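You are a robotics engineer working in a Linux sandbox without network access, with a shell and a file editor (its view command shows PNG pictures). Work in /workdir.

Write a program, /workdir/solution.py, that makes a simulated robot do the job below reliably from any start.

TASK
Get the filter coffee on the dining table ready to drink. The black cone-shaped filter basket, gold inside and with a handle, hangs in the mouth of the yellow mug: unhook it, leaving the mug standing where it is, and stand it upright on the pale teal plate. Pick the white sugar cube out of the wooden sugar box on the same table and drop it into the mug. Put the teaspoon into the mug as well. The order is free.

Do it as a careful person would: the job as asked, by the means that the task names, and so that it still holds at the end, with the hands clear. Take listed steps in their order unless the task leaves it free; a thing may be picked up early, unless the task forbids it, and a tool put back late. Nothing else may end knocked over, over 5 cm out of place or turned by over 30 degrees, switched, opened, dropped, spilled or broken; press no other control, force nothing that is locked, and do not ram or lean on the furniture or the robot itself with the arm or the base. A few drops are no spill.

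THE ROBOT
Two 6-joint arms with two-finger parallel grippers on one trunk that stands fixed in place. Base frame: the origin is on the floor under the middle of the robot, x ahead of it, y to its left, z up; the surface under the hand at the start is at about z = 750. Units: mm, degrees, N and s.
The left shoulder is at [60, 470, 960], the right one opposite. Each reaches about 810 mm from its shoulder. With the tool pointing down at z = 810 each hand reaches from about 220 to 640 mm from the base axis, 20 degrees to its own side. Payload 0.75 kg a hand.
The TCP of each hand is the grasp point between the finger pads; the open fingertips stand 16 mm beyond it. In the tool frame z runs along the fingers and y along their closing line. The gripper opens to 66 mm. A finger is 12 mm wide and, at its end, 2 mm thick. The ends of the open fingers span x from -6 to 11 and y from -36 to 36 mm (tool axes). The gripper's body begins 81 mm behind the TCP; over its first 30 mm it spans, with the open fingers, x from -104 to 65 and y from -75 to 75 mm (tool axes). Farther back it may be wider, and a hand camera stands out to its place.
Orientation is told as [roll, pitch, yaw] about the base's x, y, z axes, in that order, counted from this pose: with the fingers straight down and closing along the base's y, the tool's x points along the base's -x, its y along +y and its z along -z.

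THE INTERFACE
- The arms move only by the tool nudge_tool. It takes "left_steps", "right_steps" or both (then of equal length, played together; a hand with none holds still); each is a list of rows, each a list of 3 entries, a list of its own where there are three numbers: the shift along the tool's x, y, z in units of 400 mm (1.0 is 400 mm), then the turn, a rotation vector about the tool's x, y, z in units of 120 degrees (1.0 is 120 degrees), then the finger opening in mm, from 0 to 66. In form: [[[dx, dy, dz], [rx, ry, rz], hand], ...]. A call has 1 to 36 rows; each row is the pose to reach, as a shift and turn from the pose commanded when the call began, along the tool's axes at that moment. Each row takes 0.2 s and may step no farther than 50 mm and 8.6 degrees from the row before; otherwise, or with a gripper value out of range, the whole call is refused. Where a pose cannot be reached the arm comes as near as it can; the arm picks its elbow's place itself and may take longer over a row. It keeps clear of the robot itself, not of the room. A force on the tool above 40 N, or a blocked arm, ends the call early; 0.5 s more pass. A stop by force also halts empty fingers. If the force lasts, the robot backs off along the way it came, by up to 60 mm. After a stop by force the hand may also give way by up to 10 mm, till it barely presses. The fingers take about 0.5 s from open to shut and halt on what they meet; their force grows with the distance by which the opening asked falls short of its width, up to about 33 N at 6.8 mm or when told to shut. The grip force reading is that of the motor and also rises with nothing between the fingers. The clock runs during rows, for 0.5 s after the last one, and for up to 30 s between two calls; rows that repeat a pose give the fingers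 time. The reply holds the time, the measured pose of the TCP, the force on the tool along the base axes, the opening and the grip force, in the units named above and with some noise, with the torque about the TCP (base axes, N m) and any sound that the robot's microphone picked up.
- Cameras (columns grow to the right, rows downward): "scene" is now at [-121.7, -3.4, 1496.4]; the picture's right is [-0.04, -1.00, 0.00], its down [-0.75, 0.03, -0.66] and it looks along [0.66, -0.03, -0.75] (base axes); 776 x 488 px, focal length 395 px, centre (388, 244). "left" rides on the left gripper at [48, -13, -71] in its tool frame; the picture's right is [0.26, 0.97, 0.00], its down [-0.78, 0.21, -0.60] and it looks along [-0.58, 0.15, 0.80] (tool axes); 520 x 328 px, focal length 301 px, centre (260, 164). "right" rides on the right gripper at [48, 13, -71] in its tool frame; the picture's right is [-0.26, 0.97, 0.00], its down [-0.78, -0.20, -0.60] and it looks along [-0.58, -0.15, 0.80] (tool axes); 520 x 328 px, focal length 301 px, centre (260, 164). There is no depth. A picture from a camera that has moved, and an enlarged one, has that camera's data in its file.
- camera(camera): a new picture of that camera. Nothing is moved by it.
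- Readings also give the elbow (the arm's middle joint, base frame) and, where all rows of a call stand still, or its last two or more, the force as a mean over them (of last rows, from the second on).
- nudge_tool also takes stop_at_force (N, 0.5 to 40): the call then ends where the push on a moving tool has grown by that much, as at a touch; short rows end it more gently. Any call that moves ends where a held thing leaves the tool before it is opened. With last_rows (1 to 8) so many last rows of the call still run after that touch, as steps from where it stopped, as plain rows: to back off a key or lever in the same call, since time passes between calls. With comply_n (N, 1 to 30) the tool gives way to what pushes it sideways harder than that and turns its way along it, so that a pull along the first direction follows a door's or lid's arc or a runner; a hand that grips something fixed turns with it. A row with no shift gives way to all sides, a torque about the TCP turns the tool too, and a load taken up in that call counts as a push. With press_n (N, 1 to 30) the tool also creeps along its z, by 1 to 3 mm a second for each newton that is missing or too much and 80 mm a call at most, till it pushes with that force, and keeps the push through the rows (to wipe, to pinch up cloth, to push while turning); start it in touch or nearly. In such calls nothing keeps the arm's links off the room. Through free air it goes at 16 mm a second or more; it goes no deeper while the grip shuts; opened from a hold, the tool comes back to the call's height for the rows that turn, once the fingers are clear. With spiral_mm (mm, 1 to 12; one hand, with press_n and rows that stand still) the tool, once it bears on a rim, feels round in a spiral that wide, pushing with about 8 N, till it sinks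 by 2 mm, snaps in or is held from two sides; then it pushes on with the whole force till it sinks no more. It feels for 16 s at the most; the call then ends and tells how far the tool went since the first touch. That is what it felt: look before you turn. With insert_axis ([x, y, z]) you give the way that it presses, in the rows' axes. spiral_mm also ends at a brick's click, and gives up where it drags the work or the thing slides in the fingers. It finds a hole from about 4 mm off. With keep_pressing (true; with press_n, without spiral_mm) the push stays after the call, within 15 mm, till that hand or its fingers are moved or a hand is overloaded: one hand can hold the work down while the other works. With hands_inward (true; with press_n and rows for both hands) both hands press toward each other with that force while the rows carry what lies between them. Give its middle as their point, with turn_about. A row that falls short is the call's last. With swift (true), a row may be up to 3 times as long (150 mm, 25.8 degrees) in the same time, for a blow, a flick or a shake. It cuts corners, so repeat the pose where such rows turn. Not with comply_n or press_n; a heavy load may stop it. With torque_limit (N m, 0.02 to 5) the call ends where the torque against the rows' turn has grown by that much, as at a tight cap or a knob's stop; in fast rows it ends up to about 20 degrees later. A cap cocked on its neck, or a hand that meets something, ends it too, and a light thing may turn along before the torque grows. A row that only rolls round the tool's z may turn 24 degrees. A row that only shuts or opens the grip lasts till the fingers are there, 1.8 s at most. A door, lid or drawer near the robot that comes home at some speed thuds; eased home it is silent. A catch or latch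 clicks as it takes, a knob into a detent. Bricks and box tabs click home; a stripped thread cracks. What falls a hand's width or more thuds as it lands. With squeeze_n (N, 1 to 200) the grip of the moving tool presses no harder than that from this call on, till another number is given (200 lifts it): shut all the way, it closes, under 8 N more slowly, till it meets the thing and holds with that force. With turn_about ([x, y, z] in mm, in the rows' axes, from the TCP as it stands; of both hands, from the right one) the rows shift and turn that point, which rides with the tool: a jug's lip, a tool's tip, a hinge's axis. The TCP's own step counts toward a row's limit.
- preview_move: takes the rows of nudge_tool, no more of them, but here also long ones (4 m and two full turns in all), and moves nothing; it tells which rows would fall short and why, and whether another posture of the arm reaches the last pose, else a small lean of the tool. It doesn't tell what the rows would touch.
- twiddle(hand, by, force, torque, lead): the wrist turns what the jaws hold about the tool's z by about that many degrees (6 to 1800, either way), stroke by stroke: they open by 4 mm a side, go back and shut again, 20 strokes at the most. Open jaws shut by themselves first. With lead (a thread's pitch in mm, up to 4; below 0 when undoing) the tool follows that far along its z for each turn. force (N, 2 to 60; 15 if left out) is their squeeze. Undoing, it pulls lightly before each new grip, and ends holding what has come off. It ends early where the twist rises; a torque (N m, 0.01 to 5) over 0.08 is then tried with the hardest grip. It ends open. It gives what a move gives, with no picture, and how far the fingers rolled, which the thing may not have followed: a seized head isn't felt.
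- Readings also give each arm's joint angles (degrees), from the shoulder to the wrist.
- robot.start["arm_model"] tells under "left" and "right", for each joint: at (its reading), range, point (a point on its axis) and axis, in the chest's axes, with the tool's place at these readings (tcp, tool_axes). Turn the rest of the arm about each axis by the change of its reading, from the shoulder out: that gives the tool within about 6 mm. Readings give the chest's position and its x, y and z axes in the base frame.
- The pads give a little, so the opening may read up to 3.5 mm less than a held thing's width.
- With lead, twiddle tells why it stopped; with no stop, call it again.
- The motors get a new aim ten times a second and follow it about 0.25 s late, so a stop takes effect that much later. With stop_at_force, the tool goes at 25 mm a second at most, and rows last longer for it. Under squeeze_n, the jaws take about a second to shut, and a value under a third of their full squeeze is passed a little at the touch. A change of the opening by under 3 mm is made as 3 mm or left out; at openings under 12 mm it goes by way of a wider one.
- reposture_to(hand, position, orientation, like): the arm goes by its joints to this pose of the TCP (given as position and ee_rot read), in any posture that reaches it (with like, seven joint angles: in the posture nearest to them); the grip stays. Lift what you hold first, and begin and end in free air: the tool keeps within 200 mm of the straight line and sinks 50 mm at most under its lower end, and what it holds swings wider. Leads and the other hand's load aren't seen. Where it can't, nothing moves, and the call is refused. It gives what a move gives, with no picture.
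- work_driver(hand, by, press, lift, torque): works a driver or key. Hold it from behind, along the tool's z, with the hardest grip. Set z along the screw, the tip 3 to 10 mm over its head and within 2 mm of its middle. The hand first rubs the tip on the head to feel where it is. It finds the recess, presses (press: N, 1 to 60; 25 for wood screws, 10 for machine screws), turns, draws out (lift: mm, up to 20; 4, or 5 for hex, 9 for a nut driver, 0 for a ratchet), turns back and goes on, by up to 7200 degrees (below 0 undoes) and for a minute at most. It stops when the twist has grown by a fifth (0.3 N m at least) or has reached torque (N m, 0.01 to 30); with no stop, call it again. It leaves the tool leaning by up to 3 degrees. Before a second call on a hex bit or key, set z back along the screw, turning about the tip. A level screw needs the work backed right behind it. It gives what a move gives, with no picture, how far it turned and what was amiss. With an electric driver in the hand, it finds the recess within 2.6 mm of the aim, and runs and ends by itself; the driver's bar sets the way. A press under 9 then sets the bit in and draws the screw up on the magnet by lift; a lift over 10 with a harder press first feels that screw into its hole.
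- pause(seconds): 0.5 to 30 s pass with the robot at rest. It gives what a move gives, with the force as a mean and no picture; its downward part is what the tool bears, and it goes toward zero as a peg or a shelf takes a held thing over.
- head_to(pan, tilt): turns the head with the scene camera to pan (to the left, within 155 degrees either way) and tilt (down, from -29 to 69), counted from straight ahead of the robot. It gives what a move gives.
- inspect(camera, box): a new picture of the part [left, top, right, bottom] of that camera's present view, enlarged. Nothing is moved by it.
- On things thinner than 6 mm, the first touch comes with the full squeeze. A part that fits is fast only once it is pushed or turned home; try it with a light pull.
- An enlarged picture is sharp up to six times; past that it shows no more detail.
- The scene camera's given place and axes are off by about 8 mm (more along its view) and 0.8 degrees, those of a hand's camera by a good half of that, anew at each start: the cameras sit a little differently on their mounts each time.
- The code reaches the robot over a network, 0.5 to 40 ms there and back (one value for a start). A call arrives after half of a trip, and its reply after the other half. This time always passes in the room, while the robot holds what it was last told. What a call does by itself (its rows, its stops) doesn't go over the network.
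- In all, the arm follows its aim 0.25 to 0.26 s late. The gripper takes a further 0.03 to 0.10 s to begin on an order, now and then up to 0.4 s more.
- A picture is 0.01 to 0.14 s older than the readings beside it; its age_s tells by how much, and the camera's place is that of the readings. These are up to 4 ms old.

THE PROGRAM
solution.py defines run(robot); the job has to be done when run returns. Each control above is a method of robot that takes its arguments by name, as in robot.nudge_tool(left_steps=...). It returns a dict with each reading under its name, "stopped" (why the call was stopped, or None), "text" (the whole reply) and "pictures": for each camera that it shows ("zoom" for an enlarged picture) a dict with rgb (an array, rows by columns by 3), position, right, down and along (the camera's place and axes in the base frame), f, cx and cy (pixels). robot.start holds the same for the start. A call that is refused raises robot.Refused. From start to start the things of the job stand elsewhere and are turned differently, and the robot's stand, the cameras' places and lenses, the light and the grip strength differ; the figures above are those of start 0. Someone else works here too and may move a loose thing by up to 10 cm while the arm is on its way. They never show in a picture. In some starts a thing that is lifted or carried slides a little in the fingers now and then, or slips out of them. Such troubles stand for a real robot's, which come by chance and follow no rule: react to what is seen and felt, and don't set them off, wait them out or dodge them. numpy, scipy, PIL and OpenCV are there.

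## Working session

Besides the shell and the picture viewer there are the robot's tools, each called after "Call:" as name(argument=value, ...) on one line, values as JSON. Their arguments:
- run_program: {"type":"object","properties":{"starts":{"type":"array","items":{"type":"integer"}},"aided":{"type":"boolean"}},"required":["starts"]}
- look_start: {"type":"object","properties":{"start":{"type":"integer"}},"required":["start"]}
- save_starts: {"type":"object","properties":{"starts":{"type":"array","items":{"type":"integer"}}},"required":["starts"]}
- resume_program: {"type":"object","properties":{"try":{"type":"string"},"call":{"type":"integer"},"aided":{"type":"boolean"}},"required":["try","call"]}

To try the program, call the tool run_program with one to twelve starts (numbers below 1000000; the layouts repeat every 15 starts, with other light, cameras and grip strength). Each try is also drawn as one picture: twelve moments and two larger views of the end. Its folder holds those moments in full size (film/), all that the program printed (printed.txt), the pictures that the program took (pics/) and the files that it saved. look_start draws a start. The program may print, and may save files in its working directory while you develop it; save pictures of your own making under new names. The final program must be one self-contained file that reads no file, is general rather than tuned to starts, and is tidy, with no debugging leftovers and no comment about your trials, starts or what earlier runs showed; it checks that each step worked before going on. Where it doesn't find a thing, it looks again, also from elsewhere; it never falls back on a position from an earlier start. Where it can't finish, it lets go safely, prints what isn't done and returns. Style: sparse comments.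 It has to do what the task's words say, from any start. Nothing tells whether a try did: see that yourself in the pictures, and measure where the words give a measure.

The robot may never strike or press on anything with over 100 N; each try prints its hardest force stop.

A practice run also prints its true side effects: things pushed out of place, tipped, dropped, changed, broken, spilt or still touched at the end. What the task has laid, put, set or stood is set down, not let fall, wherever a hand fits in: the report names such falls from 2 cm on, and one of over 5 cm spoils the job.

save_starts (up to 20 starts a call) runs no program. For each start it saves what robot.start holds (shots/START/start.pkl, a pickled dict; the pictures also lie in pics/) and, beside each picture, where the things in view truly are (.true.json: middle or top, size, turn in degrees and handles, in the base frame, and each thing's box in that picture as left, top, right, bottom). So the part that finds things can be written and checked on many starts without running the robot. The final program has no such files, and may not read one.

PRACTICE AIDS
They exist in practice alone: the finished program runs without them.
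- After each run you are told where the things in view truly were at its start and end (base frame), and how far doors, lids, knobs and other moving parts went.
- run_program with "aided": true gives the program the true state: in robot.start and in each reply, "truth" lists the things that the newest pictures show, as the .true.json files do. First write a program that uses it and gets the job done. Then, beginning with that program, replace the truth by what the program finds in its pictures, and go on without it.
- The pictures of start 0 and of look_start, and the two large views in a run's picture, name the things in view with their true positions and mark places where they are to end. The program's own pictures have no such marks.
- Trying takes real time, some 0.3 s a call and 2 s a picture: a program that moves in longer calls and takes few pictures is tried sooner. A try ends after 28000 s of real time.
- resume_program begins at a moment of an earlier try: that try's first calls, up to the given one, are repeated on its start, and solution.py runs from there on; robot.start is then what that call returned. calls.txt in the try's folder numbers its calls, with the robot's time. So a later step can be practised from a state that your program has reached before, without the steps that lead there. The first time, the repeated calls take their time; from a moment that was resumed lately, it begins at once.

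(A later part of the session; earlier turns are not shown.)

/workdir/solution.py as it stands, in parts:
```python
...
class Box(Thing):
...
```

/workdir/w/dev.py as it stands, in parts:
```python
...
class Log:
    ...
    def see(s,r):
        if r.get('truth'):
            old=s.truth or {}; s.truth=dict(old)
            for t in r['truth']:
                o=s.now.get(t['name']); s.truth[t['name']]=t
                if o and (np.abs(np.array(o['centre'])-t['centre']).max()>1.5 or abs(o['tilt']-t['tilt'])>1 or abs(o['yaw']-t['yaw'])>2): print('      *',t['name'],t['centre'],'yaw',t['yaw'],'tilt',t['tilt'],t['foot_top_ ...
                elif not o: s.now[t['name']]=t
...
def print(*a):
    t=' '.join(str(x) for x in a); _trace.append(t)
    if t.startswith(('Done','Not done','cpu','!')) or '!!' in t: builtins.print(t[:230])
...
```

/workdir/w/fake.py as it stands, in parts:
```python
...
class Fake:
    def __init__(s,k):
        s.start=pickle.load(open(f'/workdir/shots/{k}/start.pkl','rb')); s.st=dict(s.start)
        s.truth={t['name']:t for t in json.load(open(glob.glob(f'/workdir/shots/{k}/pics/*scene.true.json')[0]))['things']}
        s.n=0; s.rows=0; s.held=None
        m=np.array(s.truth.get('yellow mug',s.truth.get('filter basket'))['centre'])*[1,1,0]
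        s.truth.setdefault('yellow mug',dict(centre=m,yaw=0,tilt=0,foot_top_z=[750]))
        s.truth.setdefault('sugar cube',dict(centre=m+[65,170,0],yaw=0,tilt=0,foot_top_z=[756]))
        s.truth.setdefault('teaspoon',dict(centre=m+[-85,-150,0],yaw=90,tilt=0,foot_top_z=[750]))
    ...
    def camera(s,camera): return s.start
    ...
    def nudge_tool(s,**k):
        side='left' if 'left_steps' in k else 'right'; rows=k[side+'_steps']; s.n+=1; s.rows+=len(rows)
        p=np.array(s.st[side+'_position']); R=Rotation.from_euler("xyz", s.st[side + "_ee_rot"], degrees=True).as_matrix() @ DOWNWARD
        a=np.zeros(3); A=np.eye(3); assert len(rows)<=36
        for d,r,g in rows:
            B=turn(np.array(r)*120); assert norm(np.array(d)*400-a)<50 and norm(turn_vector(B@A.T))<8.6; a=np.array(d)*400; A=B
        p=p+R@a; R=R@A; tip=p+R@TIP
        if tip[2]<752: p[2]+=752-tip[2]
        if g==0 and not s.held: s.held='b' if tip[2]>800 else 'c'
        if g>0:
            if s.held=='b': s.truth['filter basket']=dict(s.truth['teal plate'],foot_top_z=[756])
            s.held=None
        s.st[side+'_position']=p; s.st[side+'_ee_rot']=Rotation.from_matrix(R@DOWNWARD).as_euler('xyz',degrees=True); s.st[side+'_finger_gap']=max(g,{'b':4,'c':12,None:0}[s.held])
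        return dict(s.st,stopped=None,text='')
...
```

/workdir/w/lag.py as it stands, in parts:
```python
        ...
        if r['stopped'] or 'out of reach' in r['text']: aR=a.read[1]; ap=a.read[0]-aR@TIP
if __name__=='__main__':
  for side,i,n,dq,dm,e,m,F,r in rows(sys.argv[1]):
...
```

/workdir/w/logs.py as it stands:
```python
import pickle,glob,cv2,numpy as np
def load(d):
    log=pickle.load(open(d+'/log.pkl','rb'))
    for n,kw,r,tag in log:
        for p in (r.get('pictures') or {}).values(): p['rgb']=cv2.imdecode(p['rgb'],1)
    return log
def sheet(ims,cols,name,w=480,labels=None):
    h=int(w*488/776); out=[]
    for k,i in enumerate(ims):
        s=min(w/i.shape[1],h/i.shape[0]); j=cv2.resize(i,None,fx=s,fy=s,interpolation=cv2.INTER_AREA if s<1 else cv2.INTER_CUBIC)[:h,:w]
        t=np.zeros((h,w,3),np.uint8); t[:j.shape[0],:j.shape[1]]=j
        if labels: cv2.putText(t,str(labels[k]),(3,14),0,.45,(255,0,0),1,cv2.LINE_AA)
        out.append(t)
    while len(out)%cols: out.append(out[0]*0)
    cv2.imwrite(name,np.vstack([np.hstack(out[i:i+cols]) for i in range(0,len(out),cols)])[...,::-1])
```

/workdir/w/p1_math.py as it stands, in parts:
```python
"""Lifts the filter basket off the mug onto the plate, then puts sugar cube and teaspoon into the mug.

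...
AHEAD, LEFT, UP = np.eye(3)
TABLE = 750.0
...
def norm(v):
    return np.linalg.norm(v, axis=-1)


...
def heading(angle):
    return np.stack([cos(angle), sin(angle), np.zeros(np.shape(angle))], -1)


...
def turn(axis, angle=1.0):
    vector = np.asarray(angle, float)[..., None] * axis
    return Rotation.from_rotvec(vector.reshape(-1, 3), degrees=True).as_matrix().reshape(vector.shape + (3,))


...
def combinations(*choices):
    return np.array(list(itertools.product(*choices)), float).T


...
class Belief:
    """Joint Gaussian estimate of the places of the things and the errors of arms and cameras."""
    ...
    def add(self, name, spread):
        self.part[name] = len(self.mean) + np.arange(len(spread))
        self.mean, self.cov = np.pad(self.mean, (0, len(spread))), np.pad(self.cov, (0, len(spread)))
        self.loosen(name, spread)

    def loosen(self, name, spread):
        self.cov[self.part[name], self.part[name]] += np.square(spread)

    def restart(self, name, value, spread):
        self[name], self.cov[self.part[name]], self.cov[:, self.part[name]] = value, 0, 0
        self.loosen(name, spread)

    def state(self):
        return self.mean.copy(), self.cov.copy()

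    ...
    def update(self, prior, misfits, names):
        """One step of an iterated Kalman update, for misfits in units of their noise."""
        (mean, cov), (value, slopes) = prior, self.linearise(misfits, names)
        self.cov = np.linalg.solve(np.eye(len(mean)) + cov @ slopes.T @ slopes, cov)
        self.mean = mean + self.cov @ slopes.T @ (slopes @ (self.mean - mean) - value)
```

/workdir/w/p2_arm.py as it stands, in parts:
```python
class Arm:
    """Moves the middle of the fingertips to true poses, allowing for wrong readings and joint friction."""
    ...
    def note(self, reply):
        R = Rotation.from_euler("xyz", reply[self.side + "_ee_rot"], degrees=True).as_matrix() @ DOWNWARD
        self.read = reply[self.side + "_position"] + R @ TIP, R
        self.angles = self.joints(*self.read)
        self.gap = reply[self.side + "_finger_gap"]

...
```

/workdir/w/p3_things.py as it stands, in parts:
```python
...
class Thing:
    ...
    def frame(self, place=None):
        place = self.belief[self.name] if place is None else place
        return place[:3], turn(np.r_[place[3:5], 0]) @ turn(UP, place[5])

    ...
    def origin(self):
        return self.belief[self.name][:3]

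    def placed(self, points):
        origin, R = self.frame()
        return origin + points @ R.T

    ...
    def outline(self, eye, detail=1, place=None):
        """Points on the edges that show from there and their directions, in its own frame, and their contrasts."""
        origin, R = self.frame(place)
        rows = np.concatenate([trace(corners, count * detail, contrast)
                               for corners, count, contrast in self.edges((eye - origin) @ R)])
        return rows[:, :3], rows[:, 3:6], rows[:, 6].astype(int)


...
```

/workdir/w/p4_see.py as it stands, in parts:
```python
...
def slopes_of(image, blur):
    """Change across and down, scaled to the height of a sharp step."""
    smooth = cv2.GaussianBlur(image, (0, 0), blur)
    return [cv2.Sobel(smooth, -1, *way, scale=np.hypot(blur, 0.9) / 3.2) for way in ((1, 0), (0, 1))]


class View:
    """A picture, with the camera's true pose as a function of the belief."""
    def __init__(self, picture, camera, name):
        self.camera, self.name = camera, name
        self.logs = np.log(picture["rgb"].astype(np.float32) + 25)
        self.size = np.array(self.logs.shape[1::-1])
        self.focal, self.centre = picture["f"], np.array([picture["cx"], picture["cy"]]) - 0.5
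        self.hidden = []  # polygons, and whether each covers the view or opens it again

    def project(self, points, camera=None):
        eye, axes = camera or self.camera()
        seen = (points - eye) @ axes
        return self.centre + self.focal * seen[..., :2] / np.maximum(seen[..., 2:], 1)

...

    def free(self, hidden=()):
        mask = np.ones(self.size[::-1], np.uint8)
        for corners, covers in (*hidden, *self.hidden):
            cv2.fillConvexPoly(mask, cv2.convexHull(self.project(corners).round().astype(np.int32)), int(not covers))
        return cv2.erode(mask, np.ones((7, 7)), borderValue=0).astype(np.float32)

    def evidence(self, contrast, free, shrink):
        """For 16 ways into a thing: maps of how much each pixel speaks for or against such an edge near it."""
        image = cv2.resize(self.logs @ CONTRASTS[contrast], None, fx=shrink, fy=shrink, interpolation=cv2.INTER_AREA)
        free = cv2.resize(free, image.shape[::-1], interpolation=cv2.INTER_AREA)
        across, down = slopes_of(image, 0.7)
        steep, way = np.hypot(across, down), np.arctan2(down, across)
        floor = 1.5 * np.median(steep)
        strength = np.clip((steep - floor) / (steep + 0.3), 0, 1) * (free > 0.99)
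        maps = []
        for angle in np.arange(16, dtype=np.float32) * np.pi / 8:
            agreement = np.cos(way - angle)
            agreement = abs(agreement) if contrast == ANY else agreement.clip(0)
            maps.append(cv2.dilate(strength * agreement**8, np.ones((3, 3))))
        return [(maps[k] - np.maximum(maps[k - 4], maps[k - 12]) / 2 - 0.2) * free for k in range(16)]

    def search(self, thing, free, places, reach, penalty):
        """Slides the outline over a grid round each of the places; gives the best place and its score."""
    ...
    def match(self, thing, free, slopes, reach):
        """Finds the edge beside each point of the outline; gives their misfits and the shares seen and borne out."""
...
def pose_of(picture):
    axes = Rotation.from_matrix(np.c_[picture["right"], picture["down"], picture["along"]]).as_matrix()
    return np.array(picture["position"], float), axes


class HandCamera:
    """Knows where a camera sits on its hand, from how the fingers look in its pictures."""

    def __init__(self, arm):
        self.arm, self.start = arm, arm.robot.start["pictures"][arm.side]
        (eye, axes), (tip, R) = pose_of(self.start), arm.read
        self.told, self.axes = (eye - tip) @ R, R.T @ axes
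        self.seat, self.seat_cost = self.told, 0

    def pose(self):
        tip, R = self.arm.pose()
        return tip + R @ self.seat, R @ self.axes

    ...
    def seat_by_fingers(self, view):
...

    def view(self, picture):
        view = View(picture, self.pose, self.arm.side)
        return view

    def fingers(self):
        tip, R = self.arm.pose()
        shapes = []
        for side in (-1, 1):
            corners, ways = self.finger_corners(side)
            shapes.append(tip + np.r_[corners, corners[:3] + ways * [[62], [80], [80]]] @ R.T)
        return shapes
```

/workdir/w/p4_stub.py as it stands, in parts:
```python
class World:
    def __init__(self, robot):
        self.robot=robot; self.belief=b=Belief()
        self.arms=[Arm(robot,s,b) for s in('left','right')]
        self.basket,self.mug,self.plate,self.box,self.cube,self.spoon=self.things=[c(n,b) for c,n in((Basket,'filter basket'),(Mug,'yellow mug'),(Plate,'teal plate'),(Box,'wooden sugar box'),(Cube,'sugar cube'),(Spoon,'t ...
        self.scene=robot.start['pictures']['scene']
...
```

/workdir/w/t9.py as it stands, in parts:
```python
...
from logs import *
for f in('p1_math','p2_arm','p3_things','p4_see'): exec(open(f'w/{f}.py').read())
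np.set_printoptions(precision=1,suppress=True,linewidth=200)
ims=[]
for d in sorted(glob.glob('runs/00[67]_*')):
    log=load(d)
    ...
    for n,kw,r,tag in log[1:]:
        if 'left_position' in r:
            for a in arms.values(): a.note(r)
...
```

View /workdir/w/a.png

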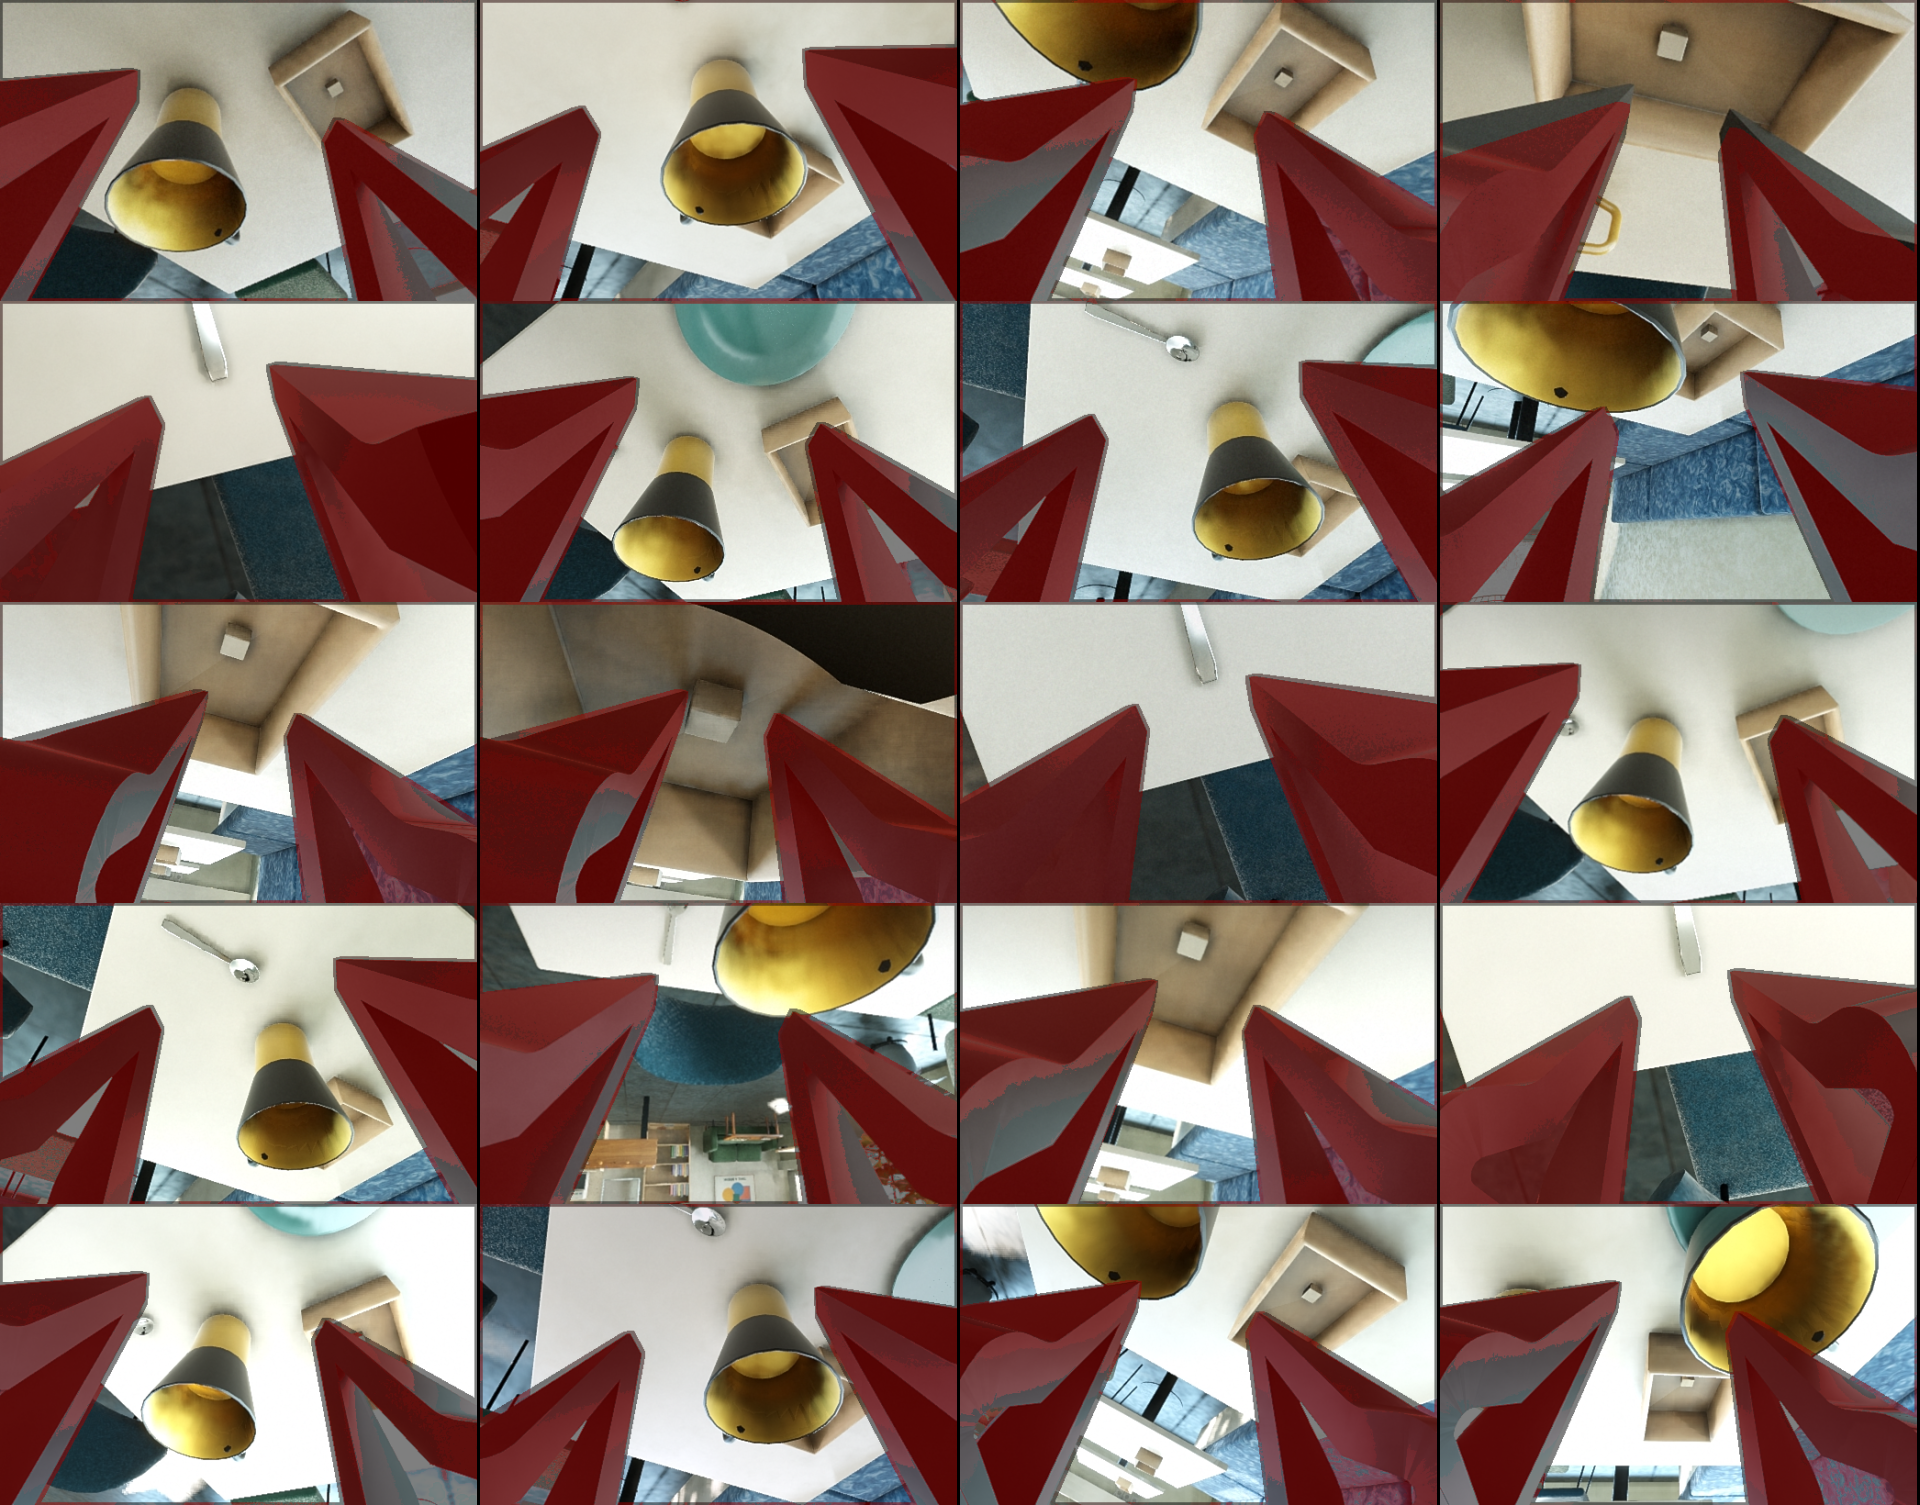

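```bash
cd /workdir; python - <<'E'
s=open('w/p4_see.py').read()
s=s[:s.index('    def view(self, picture):')]+'''    def view(self, picture):
        tip, R = self.arm.pose()
        shapes = [np.r_[corners, corners[:3] + ways * [[62], [80], [80]]]
                  for corners, ways in map(self.finger_corners, (-1, 1))]
        view = View(picture, self.pose, self.arm.side)
        if self.arm.gap > 60 and picture["f"] == self.start["f"]:
            self.seat_by_fingers(view)
        for shape in shapes:
            view.paint(view.open, tip + shape @ R.T, 0)
        return view


'''
s=s.replace('''        self.hidden = []  # polygons, and whether each covers the view or opens it again
''','''        self.open = np.ones(self.size[::-1], np.uint8)
''')
a=s.index('    def free(self, hidden=()):'); b=s.index('    def evidence(')
s=s[:a]+'''    def paint(self, mask, corners, value):
        eye, axes = self.camera()
        if ((corners - eye) @ axes[:, 2]).min() > 2:
            cv2.fillConvexPoly(mask, cv2.convexHull(self.project(corners).round().astype(np.int32)), value)

'''+s[b:]
open('w/p4_see.py','w').write(s)
E
cat > w/p4_world.py <<'E'
class World:
    """What is known of the things on the table, and the means of looking for them."""

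    TILES = combinations((320, 520, 720), (-300, -100, 100, 300), (TABLE,)).T
    TILE = 110

    def __init__(self, robot):
        self.robot, self.belief = robot, Belief()
        self.belief.add("scene", [8, 8, 8, 0.7, 0.7, 0.7])
        self.arms = [Arm(robot, side, self.belief) for side in ("left", "right")]
        self.hand_cameras = {arm: HandCamera(arm) for arm in self.arms}
        self.things = [kind(self.belief) for kind in (Basket, Mug, Plate, Box, Cube, Spoon)]
        self.basket, self.mug, self.plate, self.box, self.cube, self.spoon = self.things

    def scene_view(self, picture):
        eye, axes = pose_of(picture)
        return View(picture, lambda: (eye + self.belief["scene"][:3], turn(self.belief["scene"][3:]) @ axes), "scene")

    def free(self, view, thing, boxed):
        """Where in a picture the thing could show."""
        mask = np.full_like(view.open, not boxed)
        if boxed:
            view.paint(mask, self.box.placed(Box.MOUTH), 1)
        else:
            top = thing.origin[2] + thing.HEIGHT if thing.known else TABLE + thing.HEIGHT
            for other in self.things:
                if other.known and other is not thing and other.origin[2] + other.HEIGHT > top + 5:
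                    view.paint(mask, other.placed(other.BODY), 0)
        return cv2.erode(mask & view.open, np.ones((7, 7)), borderValue=0).astype(np.float32)

    def see(self, view, thing, spots, reach, turned=180):
        """Searches a picture for a thing near the spots and, if it is there, corrects the belief by it."""
        belief, names, before = self.belief, (view.name, thing.name), self.belief.state()
        free = self.free(view, thing, thing is self.cube and spots[0][2] > TABLE + Box.FLOOR / 2)
        count = int(min(turned, thing.SYMMETRY / 2) / thing.YAW_STEP)
        yaws = belief[thing.name][5] + thing.YAW_STEP * np.arange(-count, count + 1)
        place, score = view.search(thing, free, np.array([[*spot, 0, 0, yaw] for spot in spots for yaw in yaws]), reach,
                                   lambda at: thing.known * 0.05 * np.minimum(1, norm(at - thing.origin) / 40))
        belief.restart(thing.name, place, thing.SPREAD)
        fresh, slopes = belief.state(), slopes_of(view.logs, 1.2)
        for steps in (2.5, 2, 1.5, 1, 0.6, 0):
            misfits, seen, borne_out = view.match(thing, free, slopes, steps * thing.STEP)
            belief.update(fresh, misfits, names)
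        self.last = dict(score=score, seen=seen, borne=borne_out, surprise=0, place=belief[thing.name])  # DEV
        if score < 0.05 or seen < 0.15 or borne_out < 0.5:
            belief.mean, belief.cov = before
            return False
        if thing.known:
            moved, fit = belief.state(), norm(misfits())**2
            belief.mean, belief.cov = before
            belief.loosen(thing.name, np.array(thing.SPREAD) / 60)
            before, belief.mean = belief.state(), moved[0].copy()
            for _ in range(3):
                belief.update(before, misfits, names)
            change = belief.mean - before[0]
            surprise = change @ np.linalg.pinv(before[1], hermitian=True) @ change + norm(misfits())**2 - fit
            self.last["surprise"] = surprise  # DEV
            if surprise > 25:
                belief.mean, belief.cov = moved
        thing.known = True
        return True


E
cat > w/replay.py <<'E'
import sys,time; sys.path.insert(0,'w')
from logs import *
for f in('p1_math','p2_arm','p3_things','p4_see','p4_world'): exec(open(f'w/{f}.py').read())
np.set_printoptions(precision=1,suppress=True,linewidth=200)
NAMES={'filter basket':'basket','yellow mug':'mug','teal plate':'plate','wooden sugar box':'box','sugar cube':'cube','teaspoon':'spoon'}
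def draw(p,v,w,things):
    im=p['rgb'].copy()
    for t,place in things:
        o,R=t.frame(place)
        for u in v.project(o+t.outline(v.camera()[0],2,place)[0]@R.T):
            if abs(u).max()<3000: cv2.circle(im,tuple(np.round(u*16).astype(int)),20,(255,0,0),-1,cv2.LINE_AA,4)
    return im
rows=[]
def replay(d,verbose):
    log=load(d)
    class Rb: start=log[0][2]
    w=World(Rb); T={}; arms={a.side:a for a in w.arms}; looks=0
    def go(i,tag,p,v,t,*a):
        t0=time.time(); ok=w.see(v,t,*a); L=w.last; e=''
        if t.name in T:
            c=np.array(T[t.name]['centre'],float)-14*heading(T[t.name]['yaw'])*(t.name in('mug','basket')); c[2]=T[t.name]['foot_top_z'][0]; e=L['place'][:3]-c
        s='%s %d %s %s %s sc %.2f seen %.2f bo %.2f sur %.0f'%(d[9:],i,v.name,t.name,'ok' if ok else 'NO',L['score'],L['seen'],L['borne'],L['surprise'])
        rows.append(dict(d=d,i=i,cam=v.name,thing=t.name,ok=ok,tag=tag,**L,err=e,s=s,im=cv2.imencode('.jpg',draw(p,v,w,[(t,w.belief[t.name] if ok else L['place'])]))[1]))
        if verbose: print(s,'err',e,L['place'][3:],w.belief[v.name],'%.1fs'%(time.time()-t0))
        return ok
    for i,(n,kw,r,tag) in enumerate(log):
        for t in r.get('truth') or []:
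            if t['name'] in NAMES: T[NAMES[t['name']]]=t
        if 'left_position' in r:
            for a in w.arms:
                b=a.read[0]; a.note(r); w.belief.loosen(a.side,np.sqrt(norm(a.read[0]-b)/100)*np.repeat([.8,.15],3))
                if a.gap<6 and T['basket']['centre'][2]>820 and a.read[0][2]>860: w.basket.known=False
        if not tag: continue
        p=list(r['pictures'].values())[0]
        if tag=='table':
            v=w.scene_view(p)
            go(i,tag,p,v,w.basket,np.r_[w.TILES+UP*92,w.TILES+UP*5],w.TILE)
            for t in(w.plate,w.box,w.spoon): go(i,tag,p,v,t,w.TILES,w.TILE)
            continue
        t=getattr(w,NAMES[tag[5:]])
        if tag[0]=='f':
            v=w.scene_view(p)
            if t is w.mug and w.basket.known and w.basket.origin[2]>820: continue
            if t is w.cube: go(i,tag,p,v,t,[w.box.origin+UP*6],80)
            elif t is w.basket: o=np.r_[T['basket']['centre'][:2],750]; go(i,tag,p,v,t,[o+UP*92,o+UP*5],110)
            else: go(i,tag,p,v,t,[t.origin if t.known else np.r_[T[t.name]['centre'][:2],750]],110)
        else:
            a=arms[kw['camera']]; v=w.hand_cameras[a].view(p)
            if a.gap>60:
                for t in(w.basket,w.box,w.plate): go(i,'orient',p,v,t,[t.origin],70,10)
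            else:
                if t is w.cube: go(i,tag,p,v,w.box,[w.box.origin],30,5)
                go(i,tag,p,v,t,[t.origin],60,12)
if __name__=='__main__':
    ds=[d for k in sys.argv[1:] for d in glob.glob('runs/00[67]_start'+k)]
    for d in ds or sorted(glob.glob('runs/00[67]_*')): replay(d,bool(ds))
    pickle.dump(rows,open('w/rows.pkl','wb'))
E
python w/replay.py 12
```

```text
start12 5 scene basket ok sc 0.61 seen 1.00 bo 0.99 sur 0 err [ 16.7 -12.   -0.4] [-0.6  0.7  0. ] [-0.2 -0.   2.5  0.  -0.2  0. ] 0.2s
start12 5 scene plate ok sc 0.39 seen 1.00 bo 0.93 sur 0 err [  8.8 -13.5   0. ] [-0.1 -0.1 -1.2] [ 0.3 -0.   2.6 -0.   0.2  0. ] 0.1s
start12 5 scene box ok sc 0.56 seen 1.00 bo 0.73 sur 0 err  [-0.   0.1 -0.3] [-0.2 -0.1  1.   0.  -0.1  0. ] 1.0s
start12 5 scene spoon ok sc 0.49 seen 1.00 bo 0.76 sur 0 err [  7.6 -10.9  -0. ] [-0.  0. 84.] [-0.2 -0.   1.1 -0.  -0.1  0. ] 4.8s
start12 6 scene basket ok sc 0.63 seen 1.00 bo 0.99 sur 1 err [ 12.3 -11.7  -0.4] [-0.5  0.5  0. ] [-0.2 -0.   1.1 -0.  -0.1  0. ] 0.1s
start12 8 scene plate ok sc 0.50 seen 1.00 bo 0.94 sur 1 err [ 11.2 -10.5   0.1] [-0.1 -0.1 -1.7] [-0.  -0.3  2.2  0.2  0.  -0. ] 0.0s
start12 9 scene box ok sc 0.49 seen 0.81 bo 0.97 sur 0 err  [-0.1  0.  -0.4] [ 0.  -0.5  1.5  0.3  0.  -0. ] 0.1s
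start12 10 scene cube ok sc 0.52 seen 1.00 bo 0.93 sur 0 err [  9.  -10.7  -0. ] [ 0.  -0.   1.1] [ 0.1 -0.4  1.8  0.3  0.  -0. ] 0.1s
start12 11 scene spoon ok sc 0.58 seen 1.00 bo 0.57 sur 0 err [ 5.7 -8.1 -0. ] [-0.   0.  83.6] [ 0.1 -0.4  1.9  0.2  0.  -0. ] 0.5s
start12 13 left basket ok sc 0.31 seen 1.00 bo 0.82 sur 7 err [ 7.   5.2 -2.4] [ 2.3 -2.8  0. ] [ 2.9 -1.9  2.4 -6.6 -1.9 -2. ] 0.1s
start12 13 left box NO sc 0.24 seen 0.46 bo 0.46 sur 0 err [ 6.9 -7.7 -0.1] [-0.  -0.  -5.4] [ 2.9 -1.9  2.4 -6.6 -1.9 -2. ] 0.1s
start12 13 left plate ok sc 0.12 seen 0.25 bo 0.83 sur 1 err [10.1  4.6  0.1] [ 0.  -0.  -3.1] [ 1.8 -2.8  1.7 -6.8 -2.3 -4. ] 0.0s
start12 16 right basket ok sc 0.48 seen 1.00 bo 0.89 sur 5 err [-11.8   4.4  -2. ] [0.2 1.4 0. ] [ 5.2  1.3 -0.7 -1.9  0.3  3. ] 0.1s
start12 16 right box ok sc 0.19 seen 0.30 bo 0.59 sur 0 err [-0.6 -4.6 -0.1] [-0.   0.   0.5] [ 5.2  1.1 -1.3 -1.7 -0.2  3. ] 0.1s
start12 16 right plate ok sc 0.11 seen 0.18 bo 1.00 sur 0 err [ 2.5 -0.3  0.1] [ 0.   0.  -2.9] [ 5.1  1.  -1.1 -1.7 -0.1  2.9] 0.1s
start12 18 scene plate ok sc 0.50 seen 1.00 bo 0.95 sur -0 err [ 1.3 -0.2  0.1] [-0.  -0.1 -1.1] [-8.6  5.8  3.   0.4  0.2  0. ] 0.0s
start12 19 scene basket ok sc 0.64 seen 1.00 bo 0.99 sur 0 err [ 0.5  0.1 -1. ] [0.  0.8 0. ] [-8.7  6.   3.1  0.4  0.2  0. ] 0.1s
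start12 21 left basket ok sc 0.24 seen 0.42 bo 0.97 sur 7 err [-2.  -8.6 -0.8] [-0.8 -0.1  0. ] [ 1.6  0.8  2.3 -7.9 -1.9 -2. ] 0.1s
start12 23 left basket ok sc 0.21 seen 0.38 bo 0.99 sur 1 err [-1.6 -3.8 -0.6] [-0.6  0.4  0. ] [ 2.1  0.5  2.1 -7.8 -1.8 -2. ] 0.0s
start12 28 left basket ok sc 0.12 seen 0.27 bo 0.96 sur 0 err [-2.  -3.8 -0.9] [-0.6  0.7  0. ] [ 2.2  0.4  2.5 -7.8 -1.6 -2. ] 0.0s
start12 35 scene plate ok sc 0.37 seen 1.00 bo 0.74 sur -0 err [ 2.2 -1.4  0. ] [-0.  -0.1 -3.3] [-9.   8.8  4.   0.5  0.2 -0.5] 0.0s
start12 36 scene basket ok sc 0.37 seen 1.00 bo 0.78 sur 0 err [11.  -2.4  5.6] [-2.5 -8.6  0. ] [-8.8  8.8  3.9  0.5  0.2 -0.5] 0.1s
start12 38 left basket ok sc 0.25 seen 0.67 bo 0.62 sur 5 err [11.3  5.6  6.3] [ 0.7 -5.5  0. ] [-0.  -2.4 -0.6 -8.3 -2.  -2. ] 0.1s
start12 41 left basket NO sc 0.18 seen 0.54 bo 0.49 sur 0 err [4.2 1.8 5.2] [-0.2 -3.   0. ] [-0.  -2.4 -0.6 -8.3 -2.  -2. ] 0.0s
start12 46 left basket NO sc 0.08 seen 0.38 bo 0.43 sur 0 err [ 0.1 -3.9  6. ] [-3.5 -1.3  0. ] [-0.  -2.4 -0.6 -8.3 -2.  -2. ] 0.0s
start12 50 scene plate ok sc 0.33 seen 0.77 bo 0.84 sur 2 err [ 2.8 -0.6  0.1] [-0.  -0.  -3.2] [-8.5  9.8  3.8  0.6  0.3 -0.8] 0.0s
start12 71 scene plate ok sc 0.35 seen 0.78 bo 0.86 sur -0 err [ 2.6 -0.6  0.1] [-0.  -0.  -2.7] [-8.4  9.6  4.   0.6  0.3 -0.8] 0.0s
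start12 72 scene basket ok sc 0.44 seen 1.00 bo 0.85 sur 3092 err [ 3.1 -1.4 -1.4] [-0.   0.6  0. ] [-8.4  9.6  4.1  0.6  0.3 -0.8] 0.1s
start12 73 scene box ok sc 0.49 seen 0.81 bo 0.97 sur -0 err [ 1.1 -5.8 -0. ] [-0.   0.  -1.1] [-8.3  9.5  3.9  0.6  0.3 -0.8] 0.1s
start12 74 scene mug ok sc 0.48 seen 1.00 bo 0.68 sur 0 err [-1.8 -2.9  0. ] [ 0.  -0.  -7.8] [-8.1  9.5  4.1  0.6  0.3 -0.8] 0.0s
start12 75 scene cube ok sc 0.53 seen 1.00 bo 0.93 sur 0 err [-0.9 -5.5 -0. ] [ 0.  -0.   0.3] [-8.   9.6  4.3  0.6  0.3 -0.8] 0.1s
start12 77 left box NO sc 0.06 seen 0.43 bo 0.44 sur 0 err [-7.7 -3.3 -0.2] [0.  0.  0.6] [-0.2 -2.3 -0.6 -8.3 -1.9 -2. ] 0.0s
start12 77 left cube ok sc 0.39 seen 0.61 bo 0.85 sur 3 err [-5.5 -0.2 -0. ] [ 0.  -0.   1.4] [ 2.4 -4.6  2.3 -8.8 -2.2 -2.1] 0.1s
start12 79 left box NO sc 0.05 seen 0.34 bo 0.53 sur 0 err [-4.3 -2.6 -0.2] [-0.  0.  1.] [ 2.4 -4.6  2.3 -8.8 -2.2 -2.1] 0.0s
start12 79 left cube ok sc 0.56 seen 1.00 bo 0.81 sur 5 err [-2.4 -2.5 -0.1] [ 0.  -0.   2.1] [ 2.5 -5.   4.7 -8.1 -1.8 -2.2] 0.1s
start12 81 left box NO sc 0.02 seen 0.18 bo 0.73 sur 0 err [-9.8 -1.2 -0.1] [0.  0.  0.2] [ 2.5 -5.   4.7 -8.1 -1.8 -2.2] 0.0s
start12 81 left cube ok sc 0.46 seen 1.00 bo 0.81 sur 1 err [-2.1 -2.9 -0.1] [-0.  -0.   0.8] [ 2.5 -4.9  5.9 -7.8 -1.7 -2.3] 0.1s
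start12 83 left box NO sc 0.01 seen 0.16 bo 0.97 sur 0 err [-27.4  -1.   -0. ] [-0.   0.   0.2] [ 2.5 -4.9  5.9 -7.8 -1.7 -2.3] 0.0s
start12 83 left cube ok sc 0.38 seen 0.78 bo 0.92 sur 1 err [-1.3 -3.4 -0.2] [0.  0.  0.7] [ 2.3 -4.6  6.7 -7.7 -1.8 -2.3] 0.0s
start12 88 scene mug ok sc 0.50 seen 1.00 bo 0.72 sur -1 err [-1.5 -2.5 -0. ] [ 0.  -0.  -2.5] [-7.   8.6  5.6  0.6  0.4 -0.6] 0.0s
start12 94 scene mug ok sc 0.50 seen 1.00 bo 0.71 sur -3 err [-1.8 -2.4  0. ] [ 0.  -0.  -5.6] [-6.9  8.6  5.7  0.6  0.4 -0.6] 0.0s
start12 95 scene spoon ok sc 0.55 seen 1.00 bo 0.56 sur 0 err [-9.2  0.  -0. ] [-0.   0.  82.8] [-7.   8.6  5.7  0.6  0.4 -0.6] 0.4s
start12 97 right spoon ok sc 0.15 seen 0.35 bo 0.98 sur 51 err [ 8.   2.8 -0. ] [ 0.  -0.  87.8] [ 2.6 -0.6 -1.2 -1.5 -0.1  3.6] 0.1s
start12 99 right spoon ok sc 0.18 seen 0.39 bo 0.98 sur 2 err [ 8.1  0.5 -0. ] [ 0.   0.  87.9] [ 2.5 -0.3 -1.8 -1.6 -0.1  3.6] 0.1s
start12 102 right spoon ok sc 0.22 seen 0.44 bo 1.00 sur 1 err [ 7.8  0.5 -0. ] [-0.  0. 88.] [ 2.6 -0.1 -2.4 -1.6 -0.1  3.7] 0.1s
start12 112 scene mug ok sc 0.44 seen 1.00 bo 0.67 sur -0 err [-1.7 -2.5  0. ] [ 0.  -0.  -2.6] [-6.9  8.5  5.5  0.6  0.4 -0.6] 0.0s
start12 117 scene mug ok sc 0.49 seen 1.00 bo 0.67 sur -2 err [-1.9 -2.4  0. ] [-0.  -0.  -7.6] [-6.8  8.5  5.6  0.6  0.4 -0.6] 0.0s
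```

```bash
cd /workdir; python w/replay.py > /dev/null; cat > w/stat.py <<'E'
import sys; sys.path.insert(0,'w')
from logs import *
np.set_printoptions(precision=2,suppress=True,linewidth=200)
rows=pickle.load(open('w/rows.pkl','rb')); G={}
for r in rows: G.setdefault((r['thing'],'scene' if r['cam']=='scene' else 'hand',r['tag'][:4]),[]).append(r)
if len(sys.argv)==1:
  for k,v in sorted(G.items()):
    q=lambda f:np.percentile([r[f] for r in v],[0,10,50]); e=np.array([r['err'] for r in v if len(r['err']) and r['ok']])
    print(k,len(v),'no',sum(not r['ok'] for r in v),'sc',q('score'),'seen',q('seen'),'bo',q('borne'),'sur',np.percentile([r['surprise'] for r in v],[50,90,100]).round(),'err',e.mean(0).round(1) if len(e) else '',e.std(0).round(1) if len(e) else '','yaw %.1f'%np.median([r['place'][5] for r in v]))
else:
    L=[r for r in rows if eval(sys.argv[1],{},r)]; n=int(sys.argv[2]) if len(sys.argv)>2 else 12; print(len(L))
    L=[L[i] for i in np.unique(np.linspace(0,len(L)-1,n).astype(int))]
    sheet([cv2.imdecode(r['im'],1) for r in L],3 if n<=12 else 4,'w/a.png',640 if n<=12 else 480,[r['s'][5:] for r in L])
E
python w/stat.py; python w/stat.py "(thing=='spoon' and tag[0]=='f' and i<20 and d[-1] in '0123') or (thing=='box' and cam!='scene' and d[-1] in '37')"
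```

```text
('basket', 'hand', 'look') 45 no 2 sc [0.08 0.1  0.19] seen [0.23 0.28 0.38] bo [0.43 0.67 0.94] sur [ 1.  3. 11.] err [-2.  -2.  -0.8] [3.1 3.4 1.2] yaw 0.0
('basket', 'hand', 'orie') 28 no 0 sc [0.31 0.39 0.48] seen [1. 1. 1.] bo [0.82 0.86 0.9 ] sur [2. 4. 7.] err [-2.  -1.3 -1.1] [5.7 5.2 0.5] yaw 0.0
('basket', 'scene', 'find') 43 no 0 sc [0.37 0.46 0.63] seen [1. 1. 1.] bo [0.78 0.85 0.98] sur [   0.    0. 3092.] err [-2.4 -3.  -0.7] [5.2 5.2 1.1] yaw 0.0
('basket', 'scene', 'tabl') 14 no 0 sc [0.56 0.59 0.61] seen [1. 1. 1.] bo [0.98 0.99 0.99] sur [0. 0. 0.] err [ 1.  -2.4 -0.1] [7.5 9.7 0.7] yaw 0.0
('box', 'hand', 'look') 52 no 25 sc [-0.02  0.    0.06] seen [0.02 0.11 0.25] bo [0.2  0.46 0.68] sur [ 0.  4. 12.] err [-1.4 -3.3  0. ] [3.5 4.  0.1] yaw 0.2
('box', 'hand', 'orie') 28 no 2 sc [0.18 0.2  0.29] seen [0.3  0.37 0.54] bo [0.44 0.58 0.74] sur [1. 2. 4.] err [-4.1 -2.5 -0. ] [2.7 5.1 0. ] yaw 0.1
('box', 'scene', 'find') 34 no 0 sc [0.41 0.42 0.55] seen [0.76 0.76 0.9 ] bo [0.77 0.82 0.95] sur [0. 0. 1.] err [-3.8 -2.8  0.1] [4.7 4.7 0.1] yaw -0.4
('box', 'scene', 'tabl') 14 no 0 sc [0.5  0.52 0.55] seen [1. 1. 1.] bo [0.73 0.74 0.79] sur [0. 0. 0.] err [-4.7 -3.2 -0. ] [7.7 7.9 0. ] yaw -0.2
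('cube', 'hand', 'look') 52 no 2 sc [0.   0.39 0.5 ] seen [0.   0.87 1.  ] bo [0.   0.79 0.9 ] sur [   1.    4. 1023.] err [-2.2 -2.3 -0. ] [2.4 3.5 0.2] yaw 0.2
('cube', 'scene', 'find') 34 no 3 sc [0.06 0.44 0.51] seen [0.26 1.   1.  ] bo [0.   0.84 0.88] sur [   0.    0. 6161.] err [-4.9 -4.3  0. ] [5.3 6.  0. ] yaw 1.0
('mug', 'scene', 'find') 79 no 0 sc [0.38 0.42 0.48] seen [1. 1. 1.] bo [0.62 0.66 0.71] sur [-0.  0.  2.] err [-2.1 -1.5 -0. ] [1.9 2.3 0. ] yaw -2.7
('plate', 'hand', 'orie') 28 no 16 sc [-0.04 -0.    0.07] seen [0.   0.   0.14] bo [0. 0. 1.] sur [0. 1. 2.] err [-1.4 -2.3  0.1] [4.3 3.2 0. ] yaw -0.2
('plate', 'scene', 'find') 57 no 0 sc [0.17 0.24 0.39] seen [0.77 1.   1.  ] bo [0.51 0.67 0.78] sur [0. 1. 2.] err [-2.3 -2.9  0.1] [4.2 4.2 0. ] yaw -0.4
('plate', 'scene', 'tabl') 14 no 0 sc [0.27 0.36 0.44] seen [1. 1. 1.] bo [0.78 0.9  0.98] sur [0. 0. 0.] err [-5.5 -6.4  0. ] [7.6 8.  0. ] yaw -0.2
('spoon', 'hand', 'look') 50 no 3 sc [0.   0.13 0.17] seen [0.13 0.32 0.38] bo [0.54 0.88 0.97] sur [ 1. 17. 54.] err [-1.5  2.8 -0. ] [4.3 3.5 0.1] yaw 89.3
('spoon', 'scene', 'find') 34 no 3 sc [0.02 0.5  0.57] seen [0.21 1.   1.  ] bo [0.27 0.53 0.95] sur [   0.   51. 6727.] err [-4.8 -1.2 -0. ] [5.1 5.7 0. ] yaw 89.4
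('spoon', 'scene', 'tabl') 14 no 0 sc [0.44 0.48 0.53] seen [1. 1. 1.] bo [0.68 0.71 0.79] sur [0. 0. 0.] err [-4.8 -4.1 -0. ] [6.2 8.4 0. ] yaw 88.1
25
```

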